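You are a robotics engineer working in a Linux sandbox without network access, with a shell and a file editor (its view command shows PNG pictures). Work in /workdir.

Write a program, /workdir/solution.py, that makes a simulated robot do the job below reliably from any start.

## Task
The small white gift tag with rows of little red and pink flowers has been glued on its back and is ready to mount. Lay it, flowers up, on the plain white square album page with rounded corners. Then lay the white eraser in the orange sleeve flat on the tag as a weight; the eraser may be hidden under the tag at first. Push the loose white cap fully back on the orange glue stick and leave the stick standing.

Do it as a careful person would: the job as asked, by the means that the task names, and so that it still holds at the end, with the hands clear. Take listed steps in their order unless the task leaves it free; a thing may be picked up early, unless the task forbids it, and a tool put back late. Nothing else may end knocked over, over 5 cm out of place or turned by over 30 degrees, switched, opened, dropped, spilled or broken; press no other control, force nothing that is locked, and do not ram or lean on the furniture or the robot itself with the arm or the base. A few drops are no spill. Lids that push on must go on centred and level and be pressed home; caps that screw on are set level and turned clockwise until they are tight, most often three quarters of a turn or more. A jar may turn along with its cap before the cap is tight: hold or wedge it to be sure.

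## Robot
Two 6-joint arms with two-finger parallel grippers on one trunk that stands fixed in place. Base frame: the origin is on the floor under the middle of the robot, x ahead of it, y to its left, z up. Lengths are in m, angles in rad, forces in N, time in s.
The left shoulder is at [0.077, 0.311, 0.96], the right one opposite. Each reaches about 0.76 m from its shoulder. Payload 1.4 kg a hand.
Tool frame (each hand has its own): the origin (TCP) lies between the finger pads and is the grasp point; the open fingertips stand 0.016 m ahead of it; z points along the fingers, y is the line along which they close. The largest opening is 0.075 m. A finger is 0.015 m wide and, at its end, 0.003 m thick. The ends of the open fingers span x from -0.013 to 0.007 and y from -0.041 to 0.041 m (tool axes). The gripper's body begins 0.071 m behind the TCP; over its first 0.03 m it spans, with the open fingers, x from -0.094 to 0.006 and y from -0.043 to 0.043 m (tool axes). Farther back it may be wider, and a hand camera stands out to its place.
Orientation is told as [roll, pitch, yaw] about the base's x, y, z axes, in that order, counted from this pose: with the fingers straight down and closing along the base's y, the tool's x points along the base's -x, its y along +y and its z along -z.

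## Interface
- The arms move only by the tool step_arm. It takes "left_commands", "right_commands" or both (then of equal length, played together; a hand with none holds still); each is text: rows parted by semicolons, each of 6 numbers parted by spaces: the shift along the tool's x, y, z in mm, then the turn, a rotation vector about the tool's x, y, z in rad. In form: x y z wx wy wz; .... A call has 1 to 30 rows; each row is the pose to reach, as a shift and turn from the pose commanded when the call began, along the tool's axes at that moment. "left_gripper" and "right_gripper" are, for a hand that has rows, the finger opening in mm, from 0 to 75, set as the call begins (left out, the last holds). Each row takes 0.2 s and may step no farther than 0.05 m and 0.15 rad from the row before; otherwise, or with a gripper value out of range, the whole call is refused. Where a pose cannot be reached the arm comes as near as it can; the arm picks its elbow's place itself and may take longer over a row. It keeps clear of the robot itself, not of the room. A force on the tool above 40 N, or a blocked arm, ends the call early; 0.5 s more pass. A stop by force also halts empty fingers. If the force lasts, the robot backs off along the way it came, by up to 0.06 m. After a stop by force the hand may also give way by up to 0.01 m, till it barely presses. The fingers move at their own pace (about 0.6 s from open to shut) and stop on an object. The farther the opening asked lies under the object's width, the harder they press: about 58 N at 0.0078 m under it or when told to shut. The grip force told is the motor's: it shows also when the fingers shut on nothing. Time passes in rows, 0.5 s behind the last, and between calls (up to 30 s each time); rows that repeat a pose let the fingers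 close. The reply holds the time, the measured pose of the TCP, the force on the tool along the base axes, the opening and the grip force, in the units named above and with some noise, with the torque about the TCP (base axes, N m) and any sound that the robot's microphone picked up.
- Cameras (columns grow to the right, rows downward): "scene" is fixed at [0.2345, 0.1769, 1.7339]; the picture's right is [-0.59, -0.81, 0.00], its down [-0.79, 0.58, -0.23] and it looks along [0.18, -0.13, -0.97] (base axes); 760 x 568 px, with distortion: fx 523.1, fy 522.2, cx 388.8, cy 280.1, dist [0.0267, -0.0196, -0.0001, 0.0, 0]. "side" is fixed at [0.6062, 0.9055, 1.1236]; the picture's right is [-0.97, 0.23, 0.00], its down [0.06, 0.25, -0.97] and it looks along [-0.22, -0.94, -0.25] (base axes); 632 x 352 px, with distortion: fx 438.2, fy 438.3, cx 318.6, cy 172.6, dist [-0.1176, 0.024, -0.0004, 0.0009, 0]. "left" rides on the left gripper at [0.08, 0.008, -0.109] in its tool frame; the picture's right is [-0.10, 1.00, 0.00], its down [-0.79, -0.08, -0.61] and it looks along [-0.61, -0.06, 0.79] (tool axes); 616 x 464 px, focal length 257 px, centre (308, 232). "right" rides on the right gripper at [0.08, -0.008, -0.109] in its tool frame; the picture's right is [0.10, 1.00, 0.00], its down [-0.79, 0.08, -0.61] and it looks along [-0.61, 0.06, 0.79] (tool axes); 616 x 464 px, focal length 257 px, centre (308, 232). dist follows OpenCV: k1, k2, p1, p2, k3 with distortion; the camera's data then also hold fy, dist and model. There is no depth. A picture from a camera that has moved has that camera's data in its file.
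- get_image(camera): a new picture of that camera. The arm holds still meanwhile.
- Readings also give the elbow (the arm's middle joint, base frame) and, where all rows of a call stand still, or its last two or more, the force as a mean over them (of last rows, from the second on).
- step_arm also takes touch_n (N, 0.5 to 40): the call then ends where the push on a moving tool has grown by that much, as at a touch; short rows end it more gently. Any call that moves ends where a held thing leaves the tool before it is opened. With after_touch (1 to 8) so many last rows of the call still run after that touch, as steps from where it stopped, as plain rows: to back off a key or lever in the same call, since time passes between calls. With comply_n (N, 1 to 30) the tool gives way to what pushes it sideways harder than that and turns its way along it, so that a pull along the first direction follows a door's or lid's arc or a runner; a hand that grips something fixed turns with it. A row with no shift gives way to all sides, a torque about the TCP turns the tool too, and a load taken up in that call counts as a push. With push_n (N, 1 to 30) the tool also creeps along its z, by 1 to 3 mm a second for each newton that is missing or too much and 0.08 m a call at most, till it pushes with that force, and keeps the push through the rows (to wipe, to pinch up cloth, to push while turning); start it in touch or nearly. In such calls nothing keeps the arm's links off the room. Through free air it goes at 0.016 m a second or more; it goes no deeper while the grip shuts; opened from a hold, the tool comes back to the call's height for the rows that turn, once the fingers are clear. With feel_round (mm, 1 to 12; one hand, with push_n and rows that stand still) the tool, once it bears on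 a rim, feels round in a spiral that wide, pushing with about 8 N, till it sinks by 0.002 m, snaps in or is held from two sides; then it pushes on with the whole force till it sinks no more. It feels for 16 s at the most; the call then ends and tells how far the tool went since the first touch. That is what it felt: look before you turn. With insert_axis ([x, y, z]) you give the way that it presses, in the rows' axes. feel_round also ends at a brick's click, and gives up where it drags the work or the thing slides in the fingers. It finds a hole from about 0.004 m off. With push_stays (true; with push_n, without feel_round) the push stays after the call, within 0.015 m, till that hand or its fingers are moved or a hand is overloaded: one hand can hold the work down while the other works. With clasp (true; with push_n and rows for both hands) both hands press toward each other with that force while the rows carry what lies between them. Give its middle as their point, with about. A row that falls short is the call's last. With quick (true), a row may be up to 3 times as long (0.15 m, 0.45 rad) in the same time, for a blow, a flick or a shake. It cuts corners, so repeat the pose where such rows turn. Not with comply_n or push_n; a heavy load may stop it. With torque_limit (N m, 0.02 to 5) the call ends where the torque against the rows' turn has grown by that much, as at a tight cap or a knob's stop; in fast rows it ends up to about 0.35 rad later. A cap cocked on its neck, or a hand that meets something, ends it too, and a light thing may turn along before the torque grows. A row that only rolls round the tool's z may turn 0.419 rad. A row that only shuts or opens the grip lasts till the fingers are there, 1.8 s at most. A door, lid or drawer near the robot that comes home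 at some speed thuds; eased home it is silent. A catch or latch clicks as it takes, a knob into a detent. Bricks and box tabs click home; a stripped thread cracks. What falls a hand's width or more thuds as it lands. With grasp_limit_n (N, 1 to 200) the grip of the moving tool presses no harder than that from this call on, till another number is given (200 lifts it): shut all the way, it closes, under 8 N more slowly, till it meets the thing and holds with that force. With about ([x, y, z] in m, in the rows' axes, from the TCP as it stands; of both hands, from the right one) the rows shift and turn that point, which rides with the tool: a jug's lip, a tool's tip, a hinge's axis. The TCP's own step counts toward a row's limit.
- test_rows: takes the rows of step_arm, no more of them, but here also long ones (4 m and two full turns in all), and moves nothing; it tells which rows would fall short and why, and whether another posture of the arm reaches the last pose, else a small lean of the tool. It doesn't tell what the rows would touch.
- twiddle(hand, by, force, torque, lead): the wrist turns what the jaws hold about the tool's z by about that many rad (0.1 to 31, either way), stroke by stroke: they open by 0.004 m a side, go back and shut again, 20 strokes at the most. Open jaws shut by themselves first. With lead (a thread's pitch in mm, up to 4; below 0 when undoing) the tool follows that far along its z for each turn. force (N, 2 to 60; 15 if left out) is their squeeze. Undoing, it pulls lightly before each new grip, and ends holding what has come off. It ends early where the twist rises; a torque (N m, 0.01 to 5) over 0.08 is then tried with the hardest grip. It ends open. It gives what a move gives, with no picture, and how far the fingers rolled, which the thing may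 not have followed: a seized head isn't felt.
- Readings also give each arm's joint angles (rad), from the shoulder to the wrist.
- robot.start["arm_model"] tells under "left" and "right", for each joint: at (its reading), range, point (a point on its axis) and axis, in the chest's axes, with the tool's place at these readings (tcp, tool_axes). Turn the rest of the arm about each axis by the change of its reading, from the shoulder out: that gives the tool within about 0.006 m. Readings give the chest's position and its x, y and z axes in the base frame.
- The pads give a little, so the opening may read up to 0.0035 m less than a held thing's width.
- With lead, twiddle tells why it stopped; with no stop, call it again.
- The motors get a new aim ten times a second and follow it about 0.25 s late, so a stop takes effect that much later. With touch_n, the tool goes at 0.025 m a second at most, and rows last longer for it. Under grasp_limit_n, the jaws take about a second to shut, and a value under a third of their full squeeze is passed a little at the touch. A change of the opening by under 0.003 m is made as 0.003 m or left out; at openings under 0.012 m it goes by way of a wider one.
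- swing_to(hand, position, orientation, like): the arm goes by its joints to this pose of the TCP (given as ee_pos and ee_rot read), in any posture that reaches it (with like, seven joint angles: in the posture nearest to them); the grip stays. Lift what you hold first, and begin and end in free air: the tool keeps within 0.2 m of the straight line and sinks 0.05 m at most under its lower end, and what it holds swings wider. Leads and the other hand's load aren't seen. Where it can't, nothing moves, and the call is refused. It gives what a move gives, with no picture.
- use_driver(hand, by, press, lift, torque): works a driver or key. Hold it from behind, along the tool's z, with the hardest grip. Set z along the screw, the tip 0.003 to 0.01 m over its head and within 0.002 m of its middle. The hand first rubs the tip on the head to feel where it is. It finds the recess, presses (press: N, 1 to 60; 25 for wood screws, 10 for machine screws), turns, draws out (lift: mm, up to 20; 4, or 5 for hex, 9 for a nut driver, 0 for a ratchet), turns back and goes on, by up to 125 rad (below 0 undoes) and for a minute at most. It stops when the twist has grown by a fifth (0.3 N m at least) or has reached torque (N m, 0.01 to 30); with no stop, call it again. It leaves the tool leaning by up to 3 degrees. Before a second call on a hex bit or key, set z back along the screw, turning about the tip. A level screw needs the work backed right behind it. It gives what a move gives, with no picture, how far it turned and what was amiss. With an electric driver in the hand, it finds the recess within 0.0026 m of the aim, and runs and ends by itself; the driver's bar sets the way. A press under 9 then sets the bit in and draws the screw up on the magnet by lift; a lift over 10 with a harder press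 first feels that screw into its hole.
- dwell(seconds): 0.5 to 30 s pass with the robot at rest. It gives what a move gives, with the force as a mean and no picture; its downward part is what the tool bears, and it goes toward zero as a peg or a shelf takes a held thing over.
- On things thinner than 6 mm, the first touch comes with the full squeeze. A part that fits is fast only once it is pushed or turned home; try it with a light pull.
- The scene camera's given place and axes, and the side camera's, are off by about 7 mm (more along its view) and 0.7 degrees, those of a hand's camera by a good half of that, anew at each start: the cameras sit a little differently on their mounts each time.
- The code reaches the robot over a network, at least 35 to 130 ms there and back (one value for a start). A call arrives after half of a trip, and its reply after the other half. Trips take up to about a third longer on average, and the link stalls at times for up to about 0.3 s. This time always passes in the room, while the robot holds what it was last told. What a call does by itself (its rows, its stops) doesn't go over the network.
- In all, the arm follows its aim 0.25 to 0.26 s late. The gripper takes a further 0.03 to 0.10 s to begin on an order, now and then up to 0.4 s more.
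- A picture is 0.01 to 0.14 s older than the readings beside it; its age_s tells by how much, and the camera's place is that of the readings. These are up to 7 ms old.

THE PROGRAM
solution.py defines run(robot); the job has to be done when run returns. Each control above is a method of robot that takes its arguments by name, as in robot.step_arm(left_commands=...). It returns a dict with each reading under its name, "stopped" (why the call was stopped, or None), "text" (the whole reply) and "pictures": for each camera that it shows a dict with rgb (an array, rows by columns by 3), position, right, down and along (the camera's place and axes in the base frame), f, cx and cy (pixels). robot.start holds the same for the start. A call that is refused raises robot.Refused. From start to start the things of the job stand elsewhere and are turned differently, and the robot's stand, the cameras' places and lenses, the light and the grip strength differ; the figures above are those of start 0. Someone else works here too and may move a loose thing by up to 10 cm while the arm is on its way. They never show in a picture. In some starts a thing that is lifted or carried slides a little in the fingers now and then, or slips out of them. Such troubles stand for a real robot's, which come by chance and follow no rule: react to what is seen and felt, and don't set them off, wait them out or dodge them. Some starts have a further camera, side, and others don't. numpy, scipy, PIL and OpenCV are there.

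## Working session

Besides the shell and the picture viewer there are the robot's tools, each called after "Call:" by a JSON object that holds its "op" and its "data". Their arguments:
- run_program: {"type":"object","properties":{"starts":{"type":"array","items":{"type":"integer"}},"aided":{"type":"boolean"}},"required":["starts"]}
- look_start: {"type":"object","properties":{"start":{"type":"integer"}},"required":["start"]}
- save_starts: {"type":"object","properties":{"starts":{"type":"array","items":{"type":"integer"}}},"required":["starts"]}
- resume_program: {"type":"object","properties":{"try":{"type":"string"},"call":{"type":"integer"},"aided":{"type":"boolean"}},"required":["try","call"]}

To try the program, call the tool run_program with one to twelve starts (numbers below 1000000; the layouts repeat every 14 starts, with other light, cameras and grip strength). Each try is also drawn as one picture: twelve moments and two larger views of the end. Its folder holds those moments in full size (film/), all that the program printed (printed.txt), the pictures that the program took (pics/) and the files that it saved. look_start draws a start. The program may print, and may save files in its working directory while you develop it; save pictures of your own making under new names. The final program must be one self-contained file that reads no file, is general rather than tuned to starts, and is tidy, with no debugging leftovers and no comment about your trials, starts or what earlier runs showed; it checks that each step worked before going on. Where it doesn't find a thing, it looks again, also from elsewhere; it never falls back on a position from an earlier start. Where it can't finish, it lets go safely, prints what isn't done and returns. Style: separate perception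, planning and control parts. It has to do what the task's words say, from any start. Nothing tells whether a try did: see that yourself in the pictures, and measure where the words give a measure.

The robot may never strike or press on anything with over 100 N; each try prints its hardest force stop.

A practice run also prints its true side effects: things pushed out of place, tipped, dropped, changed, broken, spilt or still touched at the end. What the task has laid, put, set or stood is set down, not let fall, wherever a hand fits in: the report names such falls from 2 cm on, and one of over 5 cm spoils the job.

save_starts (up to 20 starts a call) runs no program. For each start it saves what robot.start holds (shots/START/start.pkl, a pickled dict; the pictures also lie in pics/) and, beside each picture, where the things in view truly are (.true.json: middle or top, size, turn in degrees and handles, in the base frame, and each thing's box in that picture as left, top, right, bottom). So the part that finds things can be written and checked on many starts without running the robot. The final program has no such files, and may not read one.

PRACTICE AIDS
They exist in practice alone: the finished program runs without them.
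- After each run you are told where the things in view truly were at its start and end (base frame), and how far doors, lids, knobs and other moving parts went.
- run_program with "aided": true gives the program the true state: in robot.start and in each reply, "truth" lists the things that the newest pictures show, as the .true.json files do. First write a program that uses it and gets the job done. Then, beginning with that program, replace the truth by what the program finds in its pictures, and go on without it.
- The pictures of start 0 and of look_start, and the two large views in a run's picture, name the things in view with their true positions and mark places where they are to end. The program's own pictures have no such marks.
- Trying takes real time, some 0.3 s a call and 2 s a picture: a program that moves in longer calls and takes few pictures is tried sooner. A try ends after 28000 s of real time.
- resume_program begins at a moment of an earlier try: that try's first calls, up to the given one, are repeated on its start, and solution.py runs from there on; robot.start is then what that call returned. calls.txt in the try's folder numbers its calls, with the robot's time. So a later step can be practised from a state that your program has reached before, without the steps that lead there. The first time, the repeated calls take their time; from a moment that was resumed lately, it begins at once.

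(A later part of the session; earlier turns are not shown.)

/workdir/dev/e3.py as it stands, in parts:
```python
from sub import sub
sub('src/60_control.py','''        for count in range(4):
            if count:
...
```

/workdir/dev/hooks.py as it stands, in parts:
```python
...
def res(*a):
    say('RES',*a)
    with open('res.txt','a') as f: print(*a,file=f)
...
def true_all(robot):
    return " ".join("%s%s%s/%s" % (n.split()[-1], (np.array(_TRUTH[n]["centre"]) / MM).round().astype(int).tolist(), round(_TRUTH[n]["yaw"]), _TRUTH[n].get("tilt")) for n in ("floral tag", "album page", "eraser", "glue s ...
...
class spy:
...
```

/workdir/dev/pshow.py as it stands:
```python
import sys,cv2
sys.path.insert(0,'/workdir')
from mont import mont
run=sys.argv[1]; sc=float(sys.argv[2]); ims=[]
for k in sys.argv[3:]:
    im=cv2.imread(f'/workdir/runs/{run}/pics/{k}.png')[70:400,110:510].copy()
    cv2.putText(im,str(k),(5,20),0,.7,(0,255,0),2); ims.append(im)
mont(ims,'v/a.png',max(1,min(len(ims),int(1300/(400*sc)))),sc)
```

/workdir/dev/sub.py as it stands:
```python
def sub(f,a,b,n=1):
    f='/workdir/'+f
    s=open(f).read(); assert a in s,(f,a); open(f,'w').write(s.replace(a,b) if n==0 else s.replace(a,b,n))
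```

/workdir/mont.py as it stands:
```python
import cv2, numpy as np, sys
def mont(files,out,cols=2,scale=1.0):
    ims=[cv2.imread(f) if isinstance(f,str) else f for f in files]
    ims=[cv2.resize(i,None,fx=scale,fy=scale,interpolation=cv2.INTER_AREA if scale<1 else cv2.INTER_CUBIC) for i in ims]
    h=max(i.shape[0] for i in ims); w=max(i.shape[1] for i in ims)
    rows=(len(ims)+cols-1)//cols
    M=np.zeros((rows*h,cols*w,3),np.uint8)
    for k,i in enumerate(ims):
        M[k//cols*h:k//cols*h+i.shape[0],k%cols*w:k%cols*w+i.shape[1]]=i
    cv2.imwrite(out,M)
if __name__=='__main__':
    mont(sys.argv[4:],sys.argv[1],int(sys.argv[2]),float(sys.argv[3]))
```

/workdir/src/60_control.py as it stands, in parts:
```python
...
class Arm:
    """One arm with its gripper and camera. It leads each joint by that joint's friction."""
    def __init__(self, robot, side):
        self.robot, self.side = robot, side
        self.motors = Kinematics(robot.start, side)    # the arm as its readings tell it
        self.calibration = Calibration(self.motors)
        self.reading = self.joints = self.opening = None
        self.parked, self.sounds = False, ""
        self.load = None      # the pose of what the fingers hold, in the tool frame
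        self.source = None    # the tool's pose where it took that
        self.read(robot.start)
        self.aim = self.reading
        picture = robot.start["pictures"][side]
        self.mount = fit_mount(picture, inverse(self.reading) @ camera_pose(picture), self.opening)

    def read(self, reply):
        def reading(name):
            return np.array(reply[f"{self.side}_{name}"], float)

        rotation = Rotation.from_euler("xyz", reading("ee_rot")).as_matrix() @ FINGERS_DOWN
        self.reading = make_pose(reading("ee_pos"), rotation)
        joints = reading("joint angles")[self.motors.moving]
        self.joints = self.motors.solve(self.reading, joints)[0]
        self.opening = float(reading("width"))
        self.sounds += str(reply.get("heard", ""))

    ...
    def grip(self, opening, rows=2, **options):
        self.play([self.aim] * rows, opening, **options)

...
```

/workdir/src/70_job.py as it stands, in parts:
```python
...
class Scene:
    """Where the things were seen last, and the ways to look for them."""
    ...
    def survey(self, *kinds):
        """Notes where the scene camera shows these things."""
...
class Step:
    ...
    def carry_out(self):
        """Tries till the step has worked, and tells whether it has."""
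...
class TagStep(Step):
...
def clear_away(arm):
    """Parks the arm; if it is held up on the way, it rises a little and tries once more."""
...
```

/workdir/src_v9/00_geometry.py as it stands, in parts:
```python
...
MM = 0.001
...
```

```bash
cd /workdir && cat src/50_planning.py && sed -n 1,330p src/30_finding.py
```

```text
# ======================================================================================
# Planning: hand poses, and the choice between them
# ======================================================================================

SAFE_HEIGHT = TABLE + 0.14    # the tool passes over everything in the work area
ROBOT_FRONT = 0.10            # a low hand's body stays ahead of this, clear of the robot's shelf
FULL_OPENING = 75 * MM
TAG_OPENING = 14 * MM
STROKE_OPENING = 22 * MM
CAP_OPENING = 42 * MM
TAG_AHEAD = 40 * MM           # how far the held tag stands out of the fingertips
HOOK_TILT = 22                # degrees that the cap leans while it is hooked over the neck
TIP = (0, 0, FINGERTIP)       # the point between the fingertips, in the tool's axes
CAMERA = MM * np.array([80, 0, -109])


class Attitude:
    """How a hand is turned: where its fingers head, how steeply they dip, and its roll."""

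    def __init__(self, yaw, dip, roll=0.0):
        self.yaw, self.dip, self.ahead = yaw, dip, heading(yaw)
        along = np.cos(dip) * self.ahead - np.sin(dip) * UP
        self.rotation = turn(along * roll) @ axes_from(along, heading(yaw + np.pi / 2))

    def at(self, thing, ahead, up, point=(0, 0, 0)):
        """The tool pose with its point this many mm ahead of the thing's origin and above it."""
        target = thing[:3, 3] + MM * (ahead * self.ahead + up * UP)
        return make_pose(target - self.rotation @ point, self.rotation)


class Pinch(Attitude):
    """One finger above the other, to hold a card by its faces."""

    def __init__(self, yaw, dip):
        super().__init__(yaw, dip, np.pi / 2)

    def tip_at(self, thing, ahead, up, opening=TAG_OPENING):
        """The same as `at` for the inner edge of the lower fingertip."""
        return self.at(thing, ahead, up, (0, -opening / 2, FINGERTIP))

    def laying(self, page, lift=0.0):
        """The held tag's far edge is this many mm over its place on the page."""
        return shifted(self.lowering(page, self.dip, 0), lift * MM * UP)

    def lowering(self, page, slope, opening):
        """The tag slopes by this angle from the fingertip to its far edge, which is in place."""
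        ahead, up = 25 - TAG_AHEAD / MM * np.cos(slope), 1 + TAG_AHEAD / MM * np.sin(slope)
        return self.tip_at(page, ahead, up, opening)


def filled(corners):
    """The corners of a convex part and points between them."""
    shares = np.linspace(0, 1, 6)[:, None]
    return np.vstack([one + shares * (other - one) for one, other in combinations(corners, 2)])


# The gripper's body, the wrist and the camera's bracket, as boxes in the tool's axes.
HAND_BODY = MM * np.vstack([filled(np.array(list(product(*spans)), float)) for spans in (
    ((7, -94), (-50, 50), (-68, -120)), ((0, -90), (-40, 40), (-120, -220)),
    ((0, 92), (-18, 18), (-100, -122)))])


def gap(points, obstacles):
    """The points' least distance from standing things, each given by its foot and its height."""
    gaps = [np.maximum(np.hypot(*(points - foot)[:, :2].T) - 14 * MM, points[:, 2] - TABLE - height)
            for foot, height in obstacles]
    return np.min(gaps, initial=1.0)


def clearance(poses, opening, obstacles):
    """How far the hand keeps from the obstacles, from the table and from the robot."""
    fingers = np.vstack([filled(hull) for hull in Fingers(opening).hulls[:4]])
    body = np.vstack([apply(pose, HAND_BODY) for pose in poses])
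    points = np.vstack([body] + [apply(pose, fingers) for pose in poses])
    rearmost, _, lowest = body.min(0)
    return min(gap(points, obstacles), 3 * (lowest - TABLE), rearmost - ROBOT_FRONT)


class Planner:
    """Chooses for one arm the attitudes that it reaches with room to spare, clear of obstacles."""

    def __init__(self, kinematics, obstacles):
        self.kinematics, self.obstacles = kinematics, obstacles

    def outward(self, pose):
        """The bearing from the shoulder to the pose."""
        return bearing(pose[:3, 3] - self.kinematics.base)

    def facing(self, yaw, pose):
        """Of the two ways along a line, the one that leads away from the shoulder."""
        return self.outward(pose) + wrapped(yaw - self.outward(pose), np.pi)

    def margin(self, pose):
        return self.kinematics.posture(pose)[1]

    def comfort(self, poses, opening, passed=()):
        """1 where all is well with room to spare, below 0 where the poses can't be taken."""
        room = clearance([*poses, *passed], opening, self.obstacles)
        return min(1, min(map(self.margin, poses)) / 0.15, room / 0.02)

    @staticmethod
    def best(options, comfort, what):
        """Of the options, each (drawback, choice), the one with the most comfort less drawback."""
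        top_score, top_choice = -np.inf, None
        for drawback, choice in sorted(options, key=lambda option: option[0]):
            if 1 - drawback <= top_score:
                break
            ease = comfort(choice)
            if ease > 0 and ease - drawback > top_score:
                top_score, top_choice = ease - drawback, choice
        if top_choice is None:
            raise Trouble(f"the arm finds no way to {what}")
        say("  plan", what, "score %.2f" % top_score, [(round(a.yaw / DEG), round(a.dip / DEG)) for a in np.ravel(top_choice) if hasattr(a, "dip")])  # DEV
        return top_choice

    def looking(self, place):
        """A pose at the safe height from which the hand's camera sees the place and round it."""
        up = (SAFE_HEIGHT - place[2, 3]) / MM
        poses = [Attitude(self.outward(place), dip * DEG).at(place, -back, up)
                 for dip, back in ((66, 40), (58, 65), (50, 100), (42, 150), (36, 200))]
        return next((pose for pose in poses if self.margin(pose) > 0.05), poses[-1])

    def tag_pick(self, tag):
        """The lower finger goes under a long edge of the tag."""
        def comfort(pinch):
            poses = [pinch.tip_at(tag, -36, -8.4), pinch.tip_at(tag, -15, 33)]
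            return self.comfort(poses, TAG_OPENING)

        options = [((dip - 31) / 30 + abs(skew) / 60,
                    Pinch(yaw_of(tag) + (side + skew) * DEG, dip * DEG))
                   for side, dip, skew in product((0, 180), (31, 35, 40, 45, 52), (0, -15, 15))]
        return self.best(options, comfort, "take the tag")

    @staticmethod
    def along_edge(edge, tag):
        """The camera looks along the table's edge from just inside, which hides its front face."""
        inside = edge @ flat_pose([30 * MM, apply(inverse(edge), tag[:3, 3])[1], 0])
        return Attitude(yaw_of(edge) - np.pi / 2, 72 * DEG).at(inside, -10, 140)

    def tag_berth(self, tag, edge, others):
        """A pose to draw the tag to, past the others, in which it overhangs the table's edge."""
        def comfort(berth):
            way = np.linspace(tag[:3, 3], berth[:3, 3], 12)[3:]
            room = min(level_distance(point, other[:3, 3]) for point in way for other in others)
            reach = self.margin(Pinch(yaw_of(berth), 35 * DEG).tip_at(berth, -40, -8))
            return min(1, room / 0.1, reach / 0.15)

        abreast = apply(inverse(edge), tag[:3, 3])[1]
        options = [(2 * abs(aside), edge @ flat_pose([9 * MM, abreast + aside, 0]))
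                   for aside in np.arange(-10, 11) * 0.02]
        return self.best(options, comfort, "draw the tag to the table's edge")

    def tag_stroke(self, tag, berth):
        """The start and the end for fingertips that press on the tag. It follows them half way."""
        toward = heading(bearing(berth[:3, 3] - tag[:3, 3]))
        length = min(level_distance(berth[:3, 3], tag[:3, 3]) + 0.02, 0.075)
        twist = np.clip(wrapped(yaw_of(berth) - yaw_of(tag), np.pi), -20 * DEG, 20 * DEG)
        ends = [(self.outward(tag) - twist, shifted(tag, -0.012 * toward)),
                (self.outward(tag) + twist, shifted(tag, (length - 0.012) * toward))]
        options = [((70 - dip) / 60,
                    [Attitude(yaw, dip * DEG).at(place, 0, -6, TIP) for yaw, place in ends])
                   for dip in (70, 62, 55, 48)]
        return self.best(options, lambda poses: self.comfort(poses, STROKE_OPENING), "draw the tag")

    def tag_lay(self, page, start):
        """The tag is to lie as square with the page as the arm allows."""
        def comfort(pinch):
            poses = [pinch.laying(page, 30), pinch.laying(page), pinch.tip_at(page, -45, 10)]
            return self.comfort(poses, TAG_OPENING, between(start, poses[0], 4))

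        options = []
        for side, skew in product((0, 90, 180, 270), (0, -10, 10, -20, 20, -32, 32, 45)):
            yaw = yaw_of(page) + (side + skew) * DEG
            aside = abs(wrapped(yaw - self.outward(page)))
            options += [(abs(skew) / 70 + (dip - 31) / 60 + aside / 5, Pinch(yaw, dip * DEG))
                        for dip in (31, 40, 50) if aside < 72 * DEG]
        return self.best(options, comfort, "lay the tag")

    def eraser_lays(self, tag, dip):
        """The options to lay the eraser, which is best laid along the tag."""
        return [(abs(skew) / 90, Attitude(self.facing(yaw_of(tag), tag) + skew * DEG, dip))
                for skew in (0, -12, 12, -24, 24, -45, 45)]

    def eraser_comfort(self, attitude, place):
        return self.comfort([attitude.at(place, 0, up) for up in (17, 55)], FULL_OPENING)

    def eraser_pick(self, eraser, tag):
        """It is taken by its ends, with a dip at which it can be laid on the tag, too."""
        def comfort(pair):
            return min(self.eraser_comfort(pair[0], eraser), self.eraser_comfort(pair[1], tag))

        yaw = self.facing(yaw_of(eraser) + np.pi / 2, eraser)
        options = [(abs(dip - 62) / 80 + drawback, (Attitude(yaw, dip * DEG), laying))
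                   for dip in (82, 72, 62, 55, 48, 42, 37)
                   for drawback, laying in self.eraser_lays(tag, dip * DEG)]
        return self.best(options, comfort, "move the eraser")[0]

    def eraser_lay(self, tag, dip):
        return self.best(self.eraser_lays(tag, dip),
                         lambda laying: self.eraser_comfort(laying, tag), "lay the eraser")

    def capping_comfort(self, stick, dip):
        """The elbow has to stay well bent, since near full stretch the arm sways and sticks."""
        return (self.margin(Attitude(self.outward(stick), dip).at(stick, 0, 136)) - 0.1) / 0.25

    def cap_pick(self, cap, stick):
        """It is taken in the camera's sight, with a dip at which it can be held over the stick."""
        def comfort(taking):
            poses = [taking.at(cap, 0, up) for up in (28, 70)]
            sight = np.vstack([np.linspace(apply(pose, CAMERA), cap[:3, 3] + height * UP, 16)
                               for pose in poses for height in (0, CAP_HEIGHT)])
            return min(gap(sight, self.obstacles) / 0.012 - 0.5, self.comfort(poses, CAP_OPENING),
                       self.capping_comfort(stick, taking.dip))

        options = [(max((66 - dip) / 60, (dip - 66) / 30) + abs(skew) / 150,
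                    Attitude(self.outward(cap) + skew * DEG, dip * DEG))
                   for dip in (82, 74, 66, 62, 58, 54, 50, 45, 40) for skew in range(-108, 109, 12)]
        return self.best(options, comfort, "move the cap")


# ======================================================================================
# Perception: finding the things
# ======================================================================================

WORK_AREA = np.array([[0.26, -0.52], [0.80, 0.48]])    # what the arms can reach of the table
PETAL_REDNESS = 0.035                                  # over that of the paper


class TopView:
    """A level plane as a camera shows it, on a grid whose columns run along x and rows along y."""

    def __init__(self, view, height, area=WORK_AREA, step=1.5 * MM):
        self.corner, self.step, self.height = area[0], step, height
        x, y = np.meshgrid(*(np.arange(low, high, step) for low, high in area.T))
        places = np.stack([x, y, np.full_like(x, height)], -1)
        pixels = view.project(places).astype(np.float32)
        self.valid = view.shows(pixels) & (apply(inverse(view.pose), places)[..., 2] > 0.03)
        self.rgb = cv2.remap(view.smooth, pixels[..., 0], pixels[..., 1], cv2.INTER_LINEAR)

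    def patches(self, mask, gap=3):
        """Pose and size of the smallest rectangle round each patch; x is its short way."""
        disc = cv2.getStructuringElement(cv2.MORPH_ELLIPSE, (gap, gap))
        mask = cv2.morphologyEx(np.uint8(mask & self.valid), cv2.MORPH_CLOSE, disc)
        found = []
        for contour in cv2.findContours(mask, cv2.RETR_EXTERNAL, cv2.CHAIN_APPROX_SIMPLE)[0]:
            middle, size, angle = cv2.minAreaRect(contour)
            pose = flat_pose([*(self.corner + np.array(middle) * self.step), self.height],
                             (angle + 90 * (size[0] > size[1])) * DEG)
            found.append((pose, (np.sort(size) + 1) * self.step))
        return found

    def flowers(self, paper, table):
        """The poses of the patches of petals that are as large as the tag's, from two colours."""
        light = ndimage.binary_fill_holes(self.rgb[..., 0] > 0.5 * (paper + table)[0])
        red = redness(self.rgb) > redness(paper) + PETAL_REDNESS
        inner = ndimage.binary_erosion(light, iterations=2)
        petals = ndimage.binary_opening(red & inner, np.ones((2, 2)))
        patches = self.patches(petals, gap=round(17.5 * MM / self.step))
        for _, size in patches: size[0] > 0.02 and self.step < MM and say("    flowers", (size / MM).round())  # DEV
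        return [pose for pose, size in patches if 30 * MM < size[0] < 56 * MM < size[1] < 76 * MM]


class Patches:
    """The white, orange and flowered patches on the table, as first hints of where things are."""

    def __init__(self, view):
        top = TopView(view, TABLE)
        self.table = np.median(top.rgb[top.valid], axis=0) + 1 if top.valid.any() else np.ones(3)
        shade = top.rgb / self.table
        self.white = top.patches(shade[..., 2] > 1.3)
        self.orange = top.patches(is_orange(shade) & (shade[..., 0] > 0.8))
        paper = top.rgb[top.valid & (shade[..., 2] > 1.6)]
        self.flowered = top.flowers(np.median(paper, axis=0), self.table) if len(paper) else []


def is_orange(shade, ratio=1.55):
    """Shades are colours divided by the table's colour; the ratio is that of red to blue."""
    return shade[..., 0] > ratio * shade[..., 2]


def is_white(shade):
    return (shade[..., 2] > 1.1) & ~is_orange(shade)


def redness(rgb):
    return (rgb[..., 0] - rgb[..., 1]) / (rgb[..., 0] + rgb[..., 1] + 1)


def grid(xs, ys, height=0.0):
    """Points over a level rectangle, from measures in mm."""
    return MM * np.array([[x, y, height] for x in np.arange(*xs, 1.5) for y in np.arange(*ys, 1.5)])


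class Kind:
    """How one of the job's things is recognised.

    Its origin rests at the given height. A fit counts from the given quality on. Only an outline
    that tells its own tilt well may level a hand's camera. Each sort of thing gives `hints` (rough
    places in a view), `guesses` (poses to fit from) and `looks_right` (a test of the colours).
    """

    def __init__(self, name, shape, height, quality, levels):
        self.name, self.shape, self.height = name, shape, height
        self.quality, self.levels = quality, levels

    def doubt(self, view):
        tilt = view.lean_doubt if self.levels else 0.5 * DEG
        return np.array([0.012, 0.012, view.rise_doubt, tilt, tilt, 10 * DEG])

    def grounded(self, view, pose, above=0.0):
        """The thing upright at its height, such that its part this far up shows where pose does."""
        place = view.on_level(view.project(pose[:3, 3]), self.height + above)[0]
        return flat_pose(place - above * UP, yaw_of(pose))

    def variants(self, pose):
        """The poses that are hard to tell from this one."""
        return [pose]


class CardKind(Kind):
    """A white card, plain or with flowers."""

    def __init__(self, name, shape, height, quality, flowered):
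        super().__init__(name, shape, height, quality, levels=True)
        self.size, self.flowered = np.sort(np.ptp(shape.corners, axis=0)[:2]), flowered

    def hints(self, view):
        sized = [pose for pose, size in view.patches.white
                 if np.all(np.abs(size / self.size - 1) < 0.3)]
        return [self.grounded(view, pose) for pose in sized + view.patches.flowered * self.flowered]

    guesses = hints

    def variants(self, pose):
        return [pose, pose @ flat_pose([0, 0, 0], np.pi if self.flowered else np.pi / 2)]

    def looks_right(self, view, pose):
        if not self.flowered:
            return True
        colours = view.colours(apply(pose, grid((-20, 20), (-27, 27))))
        return (len(colours) > 50 and is_white(colours / view.patches.table).mean() > 0.6
                and np.ptp(np.percentile(redness(colours), [20, 90])) > 0.022)


class EraserKind(Kind):
    """An orange sleeve with white rubber standing out of one end."""

    def __init__(self, shape, height, quality):
        super().__init__("eraser", shape, height, quality, levels=False)

    def hints(self, view):
        return [self.grounded(view, pose, 10 * MM) for pose, size in view.patches.orange
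                if 15 * MM < size[0] < 50 * MM and 28 * MM < size[1] < 65 * MM]

    def guesses(self, view):
        return [pose @ flat_pose(-10 * MM * heading(yaw), yaw)
                for pose in self.hints(view) for yaw in np.arange(4) * np.pi / 2]

    def looks_right(self, view, pose):
        sleeve, rubber = (view.colours(apply(pose, grid(xs, (-7, 8), 12))) / view.patches.table
                          for xs in ((-5, 26), (-28, -12)))
        return (min(len(sleeve), len(rubber)) > 10 and is_orange(sleeve).mean() > 0.5
                and is_orange(rubber).mean() < 0.3 and is_white(rubber).mean() > 0.5)


class RoundKind(Kind):
    """A round thing on its foot, white at the height `white`, with or without the orange body."""

    def __init__(self, name, shape, quality, white, orange):
        super().__init__(name, shape, TABLE, quality, levels=orange)
        self.white, self.orange = white, orange

    def doubt(self, view):
        return np.r_[super().doubt(view)[:5], 1e-3]

    def hints(self, view):
        return [flat_pose(self.grounded(view, pose, self.white)[:3, 3])
                for pose, size in view.patches.white
                if 12 * MM < size[0] < 65 * MM and size[1] < 160 * MM]

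    def guesses(self, view):
        for hint in self.hints(view):
            radius = 12 * MM * view.focal[0] / np.linalg.norm(hint[:3, 3] - view.pose[:3, 3])
            yield from search_outline(view, self.shape, hint, int(radius), 2)

    def looks_right(self, view, pose):
        toward = bearing(apply(inverse(pose), view.pose[:3, 3]))
        heights = range(14, 58, 3) if self.orange else range(4, 32, 2)
        wall = [12.8 * heading(toward + angle) + height * UP
                for angle in np.linspace(-0.9, 0.9, 7) for height in heights]
        shade = view.colours(apply(pose, MM * np.array(wall))) / view.patches.table
        fitting = is_orange(shade, 1.2) if self.orange else is_white(shade)    # dull from above
        return len(shade) > 10 and fitting.mean() > 0.4


PAGE_TOP = TABLE + 0.4 * MM
TAG_KIND = CardKind("floral tag", TAG, TABLE + 12.4 * MM, 0.8, flowered=True)
FALLEN_TAG_KIND = CardKind("floral tag", TAG, PAGE_TOP, 0.8, flowered=True)
PAGE_KIND = CardKind("album page", PAGE, PAGE_TOP, 0.85, flowered=False)
ERASER_KIND = EraserKind(ERASER, TABLE, 0.5)
WEIGHT_KIND = EraserKind(SLEEVE_ON_PAPER, PAGE_TOP + 0.4 * MM, 0.55)
CAP_KIND = RoundKind("cap", CAP, 0.7, 22 * MM, orange=False)
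STICK_KIND = RoundKind("glue stick", STICK, 0.48, 71 * MM, orange=True)
CAPPED_KIND = RoundKind("capped glue stick", CAPPED_STICK, 0.5, 85 * MM, orange=True)


def best_fit(view, kind, guesses, least_visible):
    """The best of the fits from these guesses that look like the thing, or None."""
    doubt = kind.doubt(view)
    fits = [fit_outline(view, kind.shape, guess, doubt, prior=kind.grounded(view, guess))
            for guess in guesses]
    say("    fits", kind.name, [(round(float(f.quality), 2), round(float(f.visible), 2), int(kind.looks_right(view, f.pose))) for f in sorted(fits, key=lambda f: -f.quality)[:3]])  # DEV
    fits = [fit for fit in fits if fit.quality > kind.quality and fit.visible > least_visible
            and abs(fit.position[2] - kind.height) < 0.035 and kind.looks_right(view, fit.pose)]
    return max(fits, key=lambda fit: fit.quality, default=None)


def guesses_round(view, shape, expected, radius):
    """The expected pose and the best matches within radius pixels of it."""
    return [expected] + search_outline(view, shape, expected, radius, 2)


def locate_near(view, kind, expected, radius):
    """The thing's sighting within radius pixels of where it is expected, or None."""
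    return best_fit(view, kind, guesses_round(view, kind.shape, expected, radius), 0.3)


def locate(view, kind, expected=None):
    """The thing's sighting, sought round the expected pose and then in the whole picture."""
    def best(guesses):
        variants = [pose for guess in guesses for pose in kind.variants(guess)]
        return best_fit(view, kind, variants, 0.6)

    near = expected is not None and best(guesses_round(view, kind.shape, expected, 45))
    return near or best(kind.guesses(view))


def confirm(view, kind, expected):
    """The sighting of a thing that is still in place, though shaded or half hidden, or None."""
    shape = HELD_CAP if kind is CAP_KIND else kind.shape
    fit = fit_outline(view, shape, expected, kind.doubt(view))
    say("    confirm %.2f" % fit.quality, fit.visible, (fit.position - expected[:3, 3]) / MM)  # DEV
    in_place = np.linalg.norm(fit.position - expected[:3, 3]) < 8 * MM
    return fit if in_place and fit.quality > 0.65 * kind.quality and fit.visible > 0.3 else None


def relocate(view, kind, expected, leeway):
    """The sighting of a thing that should be within the leeway of where it was, or None."""
    shifts = [np.zeros(3)] + [leeway / 2 * heading(angle * DEG) for angle in range(0, 360, 60)]
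    near = (locate_near(view, kind, shifted(expected, shift), 25) for shift in shifts)
    return next(filter(None, near), None) or locate(view, kind) or confirm(view, kind, expected)


def locate_flowers(view, page, yaw):
    """The pose of the tag on or by the page, told by its flowers, or None; yaw is roughly known."""
    top = TopView(view, page[2, 3], page[:2, 3] + np.array([[-0.075], [0.075]]), 0.7 * MM)
    colours = view.colours(apply(page, grid((-36, 36), (-34, 34))))
    if len(colours) < 50:
        return None
    for pose in top.flowers(np.median(colours, axis=0), view.patches.table):
        yaw += wrapped(yaw_of(pose) - yaw, np.pi)
        return flat_pose(pose[:3, 3] + FLOWERS_OFF_CENTRE * heading(yaw), yaw)
    return None


def flowers_show(view, tag):
    """Whether there are petals on what the view shows of the tag's place."""
    shades = redness(view.colours(apply(tag, grid((-25, 25), (-27, 27)))))
    say("    petals", len(shades), np.mean(shades > np.median(shades) + PETAL_REDNESS))  # DEV
    return len(shades) > 30 and np.mean(shades > np.median(shades) + PETAL_REDNESS) > 0.025


def locate_table_edge(view, place):
    """The pose of the first long edge on the way from the place to the robot."""
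    doubt = np.r_[10 * MM, [1e-4] * 4, 3 * DEG]
    for x in np.arange(place[0, 3], WORK_AREA[0, 0], -5 * MM):
        fit = fit_outline(view, TABLE_EDGE, flat_pose([x, place[1, 3], TABLE]), doubt)
        if fit.support > 0.65 and fit.visible > 0.25:
            say("    edge", fit.position, fit.support, fit.visible)  # DEV
            return fit.pose
    raise Trouble("the table's edge is not to be seen")


def locate_held(view, shape, tool, held):
    """The pose in the tool frame of a thing between the pads; it changes if the thing has slid."""
    expected = tool @ held
    axes = axes_from(expected[:3, 3] - view.pose[:3, 3], tool[:3, 1])
    doubt = np.array([3 * MM, 0.7 * MM, 0.3 * MM, 0.7 * DEG, 2 * DEG, 0.7 * DEG])
    in_place = fit_outline(view, shape, expected, doubt / 100, (2,), axes=axes)
    fits = [fit_outline(view, shape, guess, doubt, (4, 3, 2, 2), expected, axes)
            for guess in guesses_round(view, shape, expected, 20)]
    best = max(fits, key=lambda fit: fit.quality)
    say("    held %.2f" % in_place.quality, [round(float(f.quality), 2) for f in fits], step_between(held, inverse(tool) @ best.pose) * np.repeat([1e3, 57.3], 3))  # DEV
    has_slid = best.quality > max(0.45, in_place.quality + 0.15)
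    return inverse(tool) @ best.pose if has_slid else held


def card_shows(view, tool):
    """Whether a card shows as a light line out of the shut fingers; exactly edge on it may not."""
    line = view.project(apply(tool, MM * np.array([[x, 0, 35] for x in range(12, 32, 2)])))
    across = np.arange(-22, 22.5, 0.5)[:, None, None] * np.array([1.0, 0.0])
    profile = sample(view.tone("red"), line + across)[..., 0].mean(1)
    ridge = profile[14:-14] / np.maximum(profile[:-28], profile[28:])
    say("    ridge %.2f" % ridge.max())  # DEV
    return ridge.max() > 1.15


def locate_neck(view, cap, foot):
    """The stick under the cap that sits on it, as the pose of its neck's top, or None.

    A neck inside the cap looks much like one that stands out from under it, so both are tried:
    each is a place and its doubt, in mm from the cap's mouth. The stick may lean toward where its
    foot was last, or stand in line with the cap.
    """
    mouth, across = cap[:3, 3], np.cross(UP, cap[:3, 3] - view.pose[:3, 3])
    leans = [make_pose(mouth, axes_from(axis, across)) for axis in (mouth - foot, cap[:3, 2])]
    inside = [((0, 0, depth), (0.7, 0.7, 5)) for depth in range(-12, 18, 3)]
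    on_rim = [((ahead, 0, 0), (3, 1.5, 0.5)) for ahead in (-6, -3, 3, 6, 9)]
    fits = [fit_outline(view, BODY_FROM_NECK, lean @ make_pose(MM * np.array(place)),
                        np.r_[MM * np.array(doubt), 3 * DEG, 3 * DEG, 1e-3], axes=lean[:3, :3])
            for lean, (place, doubt) in product(leans, inside + on_rim)]
    best = max(fits, key=lambda fit: fit.quality)
    say("    neck", [round(float(f.quality), 2) for f in fits])  # DEV
    return best.pose if best.quality > 0.45 else None


def is_capped(view, stick):
    """Whether the stick that stands about here looks more like a capped than like an open one."""
    capped, opened = (max(fit_outline(view, kind.shape, guess, kind.doubt(view)).quality
                          for guess in guesses_round(view, kind.shape, stick, 20))
                      for kind in (CAPPED_KIND, STICK_KIND))
    res("  capped %.2f open %.2f" % (capped, opened))  # DEV
    return capped > opened
```

```bash
cd /workdir && cat > dev/pinch.py <<'EOF'
import glob,re,sys,collections
rows=[]
for f in sorted(glob.glob('runs/*/dev.txt')):
    run=f.split('/')[1]
    if int(run[:3])<int(sys.argv[1]): continue
    L=open(f).read().splitlines()
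    for i,l in enumerate(L):
        if l.strip().startswith('ridge'):
            m=[x for x in L[max(0,i-8):i] if re.match(r'\s+l t ',x)]
            if len(m)<3: continue
            def wg(x):
                r=re.search(r't ([\d.]+) p \[\s*([\d.-]+)\s+([\d.-]+)\s+([\d.-]+)\s*\].* w ([\d.-]+) g ([\d.-]+)',x); return [float(v) for v in r.groups()]
            a,b,c=map(wg,m[-3:])
            rows.append((run,a[4],b[4],b[5],c[4],c[5],float(l.split()[1]),round(b[0]-a[0],1),round(b[3]-a[3],1)))
print(len(rows))
print(collections.Counter((r[2],r[4]) for r in rows).most_common())
for r in rows:
    if r[2]>0.25 or r[4]>0.25 or r[5]<5 or r[6]<1.15: print(r)
import numpy as np
print(np.percentile([r[3] for r in rows],[0,5,25,50,75,100]),np.percentile([r[5] for r in rows],[0,5,25,50,75,100]))
EOF
python3 dev/pinch.py 30
```

```text
232
[((0.0, 0.0), 197), ((0.2, 0.2), 12), ((0.3, 0.3), 10), ((0.1, 0.1), 6), ((0.4, 0.4), 6), ((0.8, 0.8), 1)]
('054_start1', 12.9, 0.3, 1.7, 0.3, 2.0, 1.94, 2.4, 20.8)
('060_start50', 14.0, 0.2, 4.5, 0.2, 4.4, 2.19, 1.6, 7.5)
('061_start60', 14.1, 0.4, 0.8, 0.4, 1.1, 2.24, 1.5, 7.4)
('061_start63', 14.1, 0.4, 1.3, 0.4, 1.9, 2.29, 1.5, 8.7)
('062_start65', 14.3, 0.0, 44.4, 0.0, 44.4, 1.06, 2.4, 18.3)
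('062_start67', 14.0, 0.4, 1.4, 0.4, 1.8, 2.04, 1.6, 8.4)
('062_start71', 13.8, 0.3, 0.1, 0.3, 0.2, 2.06, 1.7, 8.4)
('063_start79', 13.8, 0.3, 5.0, 0.3, 5.7, 2.2, 1.6, 8.5)
('063_start82', 13.9, 0.2, 4.0, 0.2, 3.9, 2.03, 1.6, 8.8)
('066_start88', 13.8, 0.3, 4.3, 0.3, 4.8, 2.11, 1.7, 9.4)
('067_start203', 13.8, 0.3, 4.0, 0.3, 3.2, 2.14, 1.6, 9.5)
('067_start209', 13.7, 0.4, 0.6, 0.4, 0.5, 2.16, 1.6, 9.0)
('067_start210', 13.8, 0.3, 3.9, 0.3, 3.7, 2.08, 1.6, 8.7)
('068_start212', 13.7, 0.4, 2.2, 0.4, 2.9, 2.03, 1.6, 9.9)
('068_start216', 13.9, 0.3, 2.8, 0.3, 3.4, 2.03, 1.7, 9.0)
('068_start244', 13.9, 0.2, 4.0, 0.2, 3.8, 1.97, 1.6, 8.6)
('068_start258', 13.9, 0.2, 3.5, 0.2, 3.4, 2.23, 1.6, 8.9)
('070_start216', 0.3, 0.3, 3.3, 0.3, 3.7, 2.03, 0.9, 0.1)
('072_start268', 13.9, 0.3, 0.2, 0.3, 0.0, 2.2, 1.6, 8.3)
('072_start285', 13.8, 0.0, 7.5, 0.0, 8.1, 1.07, 1.5, 9.1)
('072_start300', 14.0, 0.3, 0.8, 0.3, 0.7, 2.18, 1.6, 7.9)
('072_start314', 14.0, 0.4, 2.9, 0.4, 2.6, 2.1, 1.6, 8.9)
('073_start285', 13.8, 0.0, 8.0, 0.0, 7.6, 1.06, 1.6, 8.7)
('082_start263', 14.1, 0.8, 0.0, 0.8, 0.0, 1.01, 1.6, 8.0)
[ 0.     3.12  11.675 27.5   50.125 56.1  ] [ 0.     3.31  11.975 27.75  50.3   56.   ]
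```

```bash
cd /workdir && python3 dev/pshow.py 082_start263 1 015_left 024_left 2>&1 | tail -3; ls runs/082_start263/pics | head -20; head -30 runs/082_start263/calls.txt | cut -c1-260
```

```text
000_left.json
000_left.png
000_right.json
000_right.png
000_scene.json
000_scene.png
000_side.json
000_side.png
003_scene.json
003_scene.png
006_left.json
006_left.png
012_left.json
012_left.png
015_left.json
015_left.png
024_left.json
024_left.png
027_left.json
027_left.png
1 1.5 s swing_to
2 2.3 s step_arm
3 2.4 s get_image
4 4.5 s swing_to
5 5.3 s step_arm
6 5.5 s get_image
7 7.0 s step_arm
8 8.3 s swing_to
9 9.1 s step_arm
10 11.5 s step_arm
11 11.6 s get_image
12 13.6 s step_arm
13 13.7 s get_image
14 14.6 s step_arm
15 15.4 s step_arm
16 16.2 s step_arm
17 17.8 s step_arm
18 18.8 s step_arm
19 20.4 s step_arm
20 22.3 s step_arm
21 22.4 s get_image
22 26.3 s step_arm
23 26.4 s get_image
24 27.7 s step_arm
25 31.5 s step_arm
26 32.5 s step_arm
27 34.0 s step_arm
28 37.0 s step_arm
29 38.2 s step_arm
30 40.4 s step_arm
```

```bash
cd /workdir && grep -B6 -m1 ridge runs/078_start272/dev.txt | cut -c1-200; cat mk.sh; cat > dev/x_grip.py <<'EOF'

def run(robot):
    robot = spy(robot)
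    left = Arm(robot, "left")
    def show(what):
        return "%s %.1f/%.1f" % (what, left.opening / MM, left.raw["left_grip_force"])
    for k in range(10):
        left.grip(14 * MM, 3, grasp_limit_n=200)
        out = []
        left.grip(0, 5, grasp_limit_n=35); out.append(show("pinch"))
        if k % 3 == 0:
            left.grip(0, 2, grasp_limit_n=200); out.append(show("lifted"))
        elif k % 3 == 1:
            left.grip(0, 2); out.append(show("again"))
        else:
            left.grip(None, 2, grasp_limit_n=200); out.append(show("nolimit"))
        left.grip(None, 3); out.append(show("later"))
        print(*out, sep="  ")
EOF
./mk.sh dev/x_grip.py
```

```text
    l t 14.2 p [452.4 253.3 778.1] lag [ 0.5  0.7 -1.5] lead [ -6.  10.   0. -15.  -9.  -3.] F [-0.7 -0.6  5. ] w 13.6 g 0.0  
    l t 15.8 p [471.2 253.6 778.3] lag [-0.4  0.8 -3.2] lead [-2.  8. -4.  6. -3. -3.] F [-1.1 -0.5  1.7] w 13.6 g 0.1  
    l t 16.8 p [471.1 254.  783.2] lag [0.  1.4 2.7] lead [ -2. -14.   2.  14.   3.   1.] F [ 0.6 -1.2 -3.7] w 13.6 g 0.1  
    l t 18.4 p [476.2 253.1 793.4] lag [1.5 0.2 2.2] lead [ -6.  -8.   1.   1. -13.  -4.] F [ 0.4 -0.4 -3.6] w 0.0 g 10.3  
    l t 20.2 p [474.7 253.1 818.5] lag [0.3 0.4 1.7] lead [-2. -9. -1. 12. -1. -1.] F [ 1.9 -1.  -3.8] w 0.0 g 10.4  
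    PIC 4 left
    ridge 2.03
#!/bin/bash
# usage: mk.sh [experiment.py]   development build with logging hooks
cd /workdir; cat src/[0-9]*.py dev/hooks.py $1 > solution.py; python3 -m py_compile solution.py
```

Call:
{"op": "run_program", "data": {"starts": [263], "aided": true}}

```text
start 263: the program ran to its end; ended at 56 s after 40 calls; force stops 0; side effects: none; picture: runs/083_start263/film.png
truly, at the start (base frame, m): floral tag middle [0.499, 0.21, 0.772], turned -90.0 degrees; album page middle [0.523, 0.034, 0.76], turned -85.0 degrees; eraser middle [0.5, 0.21, 0.766], turned -90.0 degrees; glue stick middle [0.622, -0.227, 0.803], turned 18.0 degrees; glue stick cap middle [0.44, -0.2, 0.777], turned -90.0 degrees; glue core middle [0.622, -0.227, 0.823], slid to -0.0 (shut 0.0, open 0.012); glue stick knob middle [0.622, -0.227, 0.764], turned to -0.0 degrees (shut 0.0, open 720.0)
truly, at the end (base frame, m): floral tag middle [0.499, 0.21, 0.772], turned -90.0 degrees; album page middle [0.523, 0.034, 0.76], turned -85.0 degrees; eraser middle [0.5, 0.21, 0.766], turned -90.0 degrees; glue stick middle [0.622, -0.227, 0.803], turned 18.0 degrees; glue stick cap middle [0.44, -0.2, 0.777], turned -90.0 degrees; glue core middle [0.622, -0.227, 0.823], slid to -0.0 (shut 0.0, open 0.012); glue stick knob middle [0.622, -0.227, 0.764], turned to -0.0 degrees (shut 0.0, open 720.0)
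truly, parts that move: glue core slides from 0 (shut) to 12 (open) mm: -0 at the start, -0 to -0 on the way, -0 at the end; glue stick knob turns from 0 (shut) to 720 (open) degrees: -0 at the start, -0 to -0 on the way, -0 at the end
pinch 0.2/0.0  lifted 0.2/0.0  later 0.2/0.0
pinch 0.0/33.6  again 0.0/33.3  later 0.0/33.9
pinch 0.6/0.0  nolimit 0.6/0.0  later 0.6/0.0
pinch 0.0/46.3  lifted 0.0/45.8  later 0.0/46.0
pinch 0.6/0.0  again 0.6/0.1  later 0.6/0.0
pinch 0.0/45.5  nolimit 0.0/46.1  later 0.0/46.5
pinch 0.0/0.0  lifted 0.0/0.1  later 0.0/0.0
pinch 0.0/0.0  again 0.0/0.0  later 0.0/0.0
pinch 0.0/0.1  nolimit 0.0/0.0  later 0.0/0.0
pinch 0.0/0.0  lifted 0.0/0.0  later 0.0/0.1
```

```bash
cd /workdir && cat > dev/x_grip.py <<'EOF'

def run(robot):
    robot = spy(robot)
    left = Arm(robot, "left")
    def show(what):
        return "%s %.1f/%.1f" % (what, left.opening / MM, left.raw["left_grip_force"])
    for k in range(8):
        out = []
        left.grip(14 * MM, 3, grasp_limit_n=200)
        left.grip(0, 5); out.append(show("free"))
        left.grip(14 * MM, 3)
        left.grip(0, 5, grasp_limit_n=35); out.append(show("limited"))
        left.grip(4 * MM, 1, grasp_limit_n=200); out.append(show("four"))
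        left.grip(0, 2); out.append(show("shut"))
        print(*out, sep="  ")
EOF
./mk.sh dev/x_grip.py; grep -n "grasp_limit" src/*
```

```text
src/70_job.py:144:        arm.grip(0, 6, grasp_limit_n=force)
src/70_job.py:247:                 hold=2, opening=0, grasp_limit_n=35)
```

Call:
{"op": "run_program", "data": {"starts": [263,268], "aided": true}}

```text
start 263: the program ran to its end; ended at 70 s after 48 calls; force stops 0; side effects: none; picture: runs/084_start263/film.png
truly, at the start (base frame, m): floral tag middle [0.499, 0.21, 0.772], turned -90.0 degrees; album page middle [0.523, 0.034, 0.76], turned -85.0 degrees; eraser middle [0.5, 0.21, 0.766], turned -90.0 degrees; glue stick middle [0.622, -0.227, 0.803], turned 18.0 degrees; glue stick cap middle [0.44, -0.2, 0.777], turned -90.0 degrees; glue core middle [0.622, -0.227, 0.823], slid to -0.0 (shut 0.0, open 0.012); glue stick knob middle [0.622, -0.227, 0.764], turned to -0.0 degrees (shut 0.0, open 720.0)
truly, at the end (base frame, m): floral tag middle [0.499, 0.21, 0.772], turned -90.0 degrees; album page middle [0.523, 0.034, 0.76], turned -85.0 degrees; eraser middle [0.5, 0.21, 0.766], turned -90.0 degrees; glue stick middle [0.622, -0.227, 0.803], turned 18.0 degrees; glue stick cap middle [0.44, -0.2, 0.777], turned -90.0 degrees; glue core middle [0.622, -0.227, 0.823], slid to -0.0 (shut 0.0, open 0.012); glue stick knob middle [0.622, -0.227, 0.764], turned to -0.0 degrees (shut 0.0, open 720.0)
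truly, parts that move: glue core slides from 0 (shut) to 12 (open) mm: -0 at the start, -0 to -0 on the way, -0 at the end; glue stick knob turns from 0 (shut) to 720 (open) degrees: -0 at the start, -0 to -0 on the way, -0 at the end
free 0.0/45.0  limited 0.6/0.0  four 3.2/0.1  shut 0.0/46.0
free 0.0/46.3  limited 0.0/0.0  four 4.0/0.0  shut 0.0/46.0
free 0.0/46.3  limited 0.0/41.2  four 4.0/0.0  shut 0.0/46.1
free 0.0/45.9  limited 0.0/0.1  four 4.0/0.0  shut 0.0/46.5
free 0.0/46.2  limited 0.0/0.0  four 4.0/0.1  shut 0.0/46.0
free 0.0/46.0  limited 0.6/0.1  four 3.2/0.0  shut 0.0/45.9
free 0.0/45.8  limited 0.0/0.1  four 4.0/0.0  shut 0.0/46.6
free 0.0/45.8  limited 0.6/0.0  four 3.2/0.0  shut 0.0/46.0

start 268: the program ran to its end; ended at 72 s after 48 calls; force stops 0; side effects: none; picture: runs/084_start268/film.png
truly, at the start (base frame, m): floral tag middle [0.499, 0.26, 0.772], turned -90.0 degrees; album page middle [0.594, 0.105, 0.76], turned 44.0 degrees; eraser middle [0.5, 0.26, 0.766], turned -90.0 degrees; glue stick middle [0.596, -0.162, 0.803], turned -56.0 degrees; glue stick cap middle [0.44, -0.15, 0.777], turned -90.0 degrees; glue core middle [0.596, -0.162, 0.823], slid to -0.0 (shut 0.0, open 0.012); glue stick knob middle [0.596, -0.162, 0.764], turned to -0.0 degrees (shut 0.0, open 720.0)
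truly, at the end (base frame, m): floral tag middle [0.499, 0.26, 0.772], turned -90.0 degrees; album page middle [0.594, 0.105, 0.76], turned 44.0 degrees; eraser middle [0.5, 0.26, 0.766], turned -90.0 degrees; glue stick middle [0.596, -0.162, 0.803], turned -56.0 degrees; glue stick cap middle [0.44, -0.15, 0.777], turned -90.0 degrees; glue core middle [0.596, -0.162, 0.823], slid to -0.0 (shut 0.0, open 0.012); glue stick knob middle [0.596, -0.162, 0.764], turned to -0.0 degrees (shut 0.0, open 720.0)
truly, parts that move: glue core slides from 0 (shut) to 12 (open) mm: -0 at the start, -0 to -0 on the way, -0 at the end; glue stick knob turns from 0 (shut) to 720 (open) degrees: -0 at the start, -0 to -0 on the way, -0 at the end
free 0.0/45.1  limited 0.7/0.1  four 3.7/0.0  shut 0.0/45.0
free 0.0/44.9  limited 0.0/0.1  four 4.1/0.1  shut 0.0/45.1
free 0.0/45.8  limited 0.0/43.0  four 4.1/0.0  shut 0.0/45.2
free 0.0/45.5  limited 0.0/0.0  four 4.1/0.1  shut 0.0/45.3
free 0.0/45.2  limited 0.7/0.0  four 3.7/0.0  shut 0.0/45.5
free 0.0/45.4  limited 0.0/0.0  four 4.1/0.0  shut 0.0/45.7
free 0.0/45.2  limited 0.7/0.0  four 3.7/0.0  shut 0.0/45.6
free 0.0/45.7  limited 0.0/0.0  four 4.1/0.0  shut 0.0/45.7
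```

```bash
cd /workdir/dev && python3 - <<'EOF'
from sub import sub
sub('src/60_control.py','''        self.reading = self.joints = self.opening = None
''','''        self.reading = self.joints = self.opening = self.squeeze = None
''')
sub('src/60_control.py','''        self.opening = float(reading("width"))
''','''        self.opening, self.squeeze = float(reading("width")), float(reading("grip_force"))
''')
sub('src/70_job.py','''                 hold=2, opening=0, grasp_limit_n=35)
        source = arm.pose
''','''                 hold=2, opening=0, grasp_limit_n=35)
        if arm.squeeze < LEAST_PINCH:    # fingers that shut slowly may stop short of so thin a thing
            res("  regrip", arm.opening / MM, arm.squeeze)  # DEV
            arm.grip(4 * MM, 1, grasp_limit_n=200)
            arm.grip(0)
        source = arm.pose
''')
sub('src/50_planning.py','''TAG_AHEAD = 40 * MM ''','''LEAST_PINCH = 3.0             # newtons with which the fingers have to squeeze the tag
TAG_AHEAD = 40 * MM ''')
EOF
cd /workdir && cat > dev/x_regrip.py <<'EOF'

LEAST_PINCH = 1000
def run(robot):
    robot = spy(robot)
    scene, left, right = Scene(robot), Arm(robot, "left"), Arm(robot, "right")
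    clear_away(right)
    tag_step = TagStep(scene, left)
    tag_step.carry_out()
    clear_away(left)
    scene.survey()
    res("END", true_all(robot))
EOF
./mk.sh dev/x_regrip.py; sed -n 1,20p src/50_planning.py
```

```text
# ======================================================================================
# Planning: hand poses, and the choice between them
# ======================================================================================

SAFE_HEIGHT = TABLE + 0.14    # the tool passes over everything in the work area
ROBOT_FRONT = 0.10            # a low hand's body stays ahead of this, clear of the robot's shelf
FULL_OPENING = 75 * MM
TAG_OPENING = 14 * MM
STROKE_OPENING = 22 * MM
CAP_OPENING = 42 * MM
LEAST_PINCH = 3.0             # newtons with which the fingers have to squeeze the tag
TAG_AHEAD = 40 * MM           # how far the held tag stands out of the fingertips
HOOK_TILT = 22                # degrees that the cap leans while it is hooked over the neck
TIP = (0, 0, FINGERTIP)       # the point between the fingertips, in the tool's axes
CAMERA = MM * np.array([80, 0, -109])


class Attitude:
    """How a hand is turned: where its fingers head, how steeply they dip, and its roll."""
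```

Call:
{"op": "run_program", "data": {"starts": [263], "aided": true}}

```text
start 263: the program ran to its end; ended at 48 s after 43 calls; force stops 0; side effects: none; picture: runs/085_start263/film.png
truly, at the start (base frame, m): floral tag middle [0.499, 0.21, 0.772], turned -90.0 degrees; album page middle [0.523, 0.034, 0.76], turned -85.0 degrees; eraser middle [0.5, 0.21, 0.766], turned -90.0 degrees; glue stick middle [0.622, -0.227, 0.803], turned 18.0 degrees; glue stick cap middle [0.44, -0.2, 0.777], turned -90.0 degrees; glue core middle [0.622, -0.227, 0.823], slid to -0.0 (shut 0.0, open 0.012); glue stick knob middle [0.622, -0.227, 0.764], turned to -0.0 degrees (shut 0.0, open 720.0)
truly, at the end (base frame, m): floral tag middle [0.532, 0.035, 0.761], turned -86.0 degrees; album page middle [0.523, 0.034, 0.76], turned -85.0 degrees; eraser middle [0.5, 0.21, 0.766], turned -90.0 degrees; glue stick middle [0.622, -0.227, 0.803], turned 18.0 degrees; glue stick cap middle [0.44, -0.2, 0.777], turned -90.0 degrees
truly, parts that move: glue core slides from 0 (shut) to 12 (open) mm: -0 at the start, -0 to -0 on the way, -0 at the end; glue stick knob turns from 0 (shut) to 720 (open) degrees: -0 at the start, -0 to -0 on the way, -0 at the end; clip jaw turns from 0 (shut) to 32 (open) degrees: 2 at the start, 2 to 2 on the way, 2 at the end; tag end turns from 0 (shut) to 80 (open) degrees: 0 at the start, 0 to 0 on the way, 0 at the end; tin lid turns from 0 (shut) to 115 (open) degrees: -0 at the start, -0 to -0 on the way, -0 at the end; booklet cover turns from 0 (shut) to 178 (open) degrees: -0 at the start, -0 to -0 on the way, -0 at the end; tag end turns from 0 (shut) to 80 (open) degrees: -0 at the start, -0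 to -0 on the way, -0 at the end; tag end turns from 0 (shut) to 80 (open) degrees: 0 at the start, 0 to 0 on the way, 0 at the end
```

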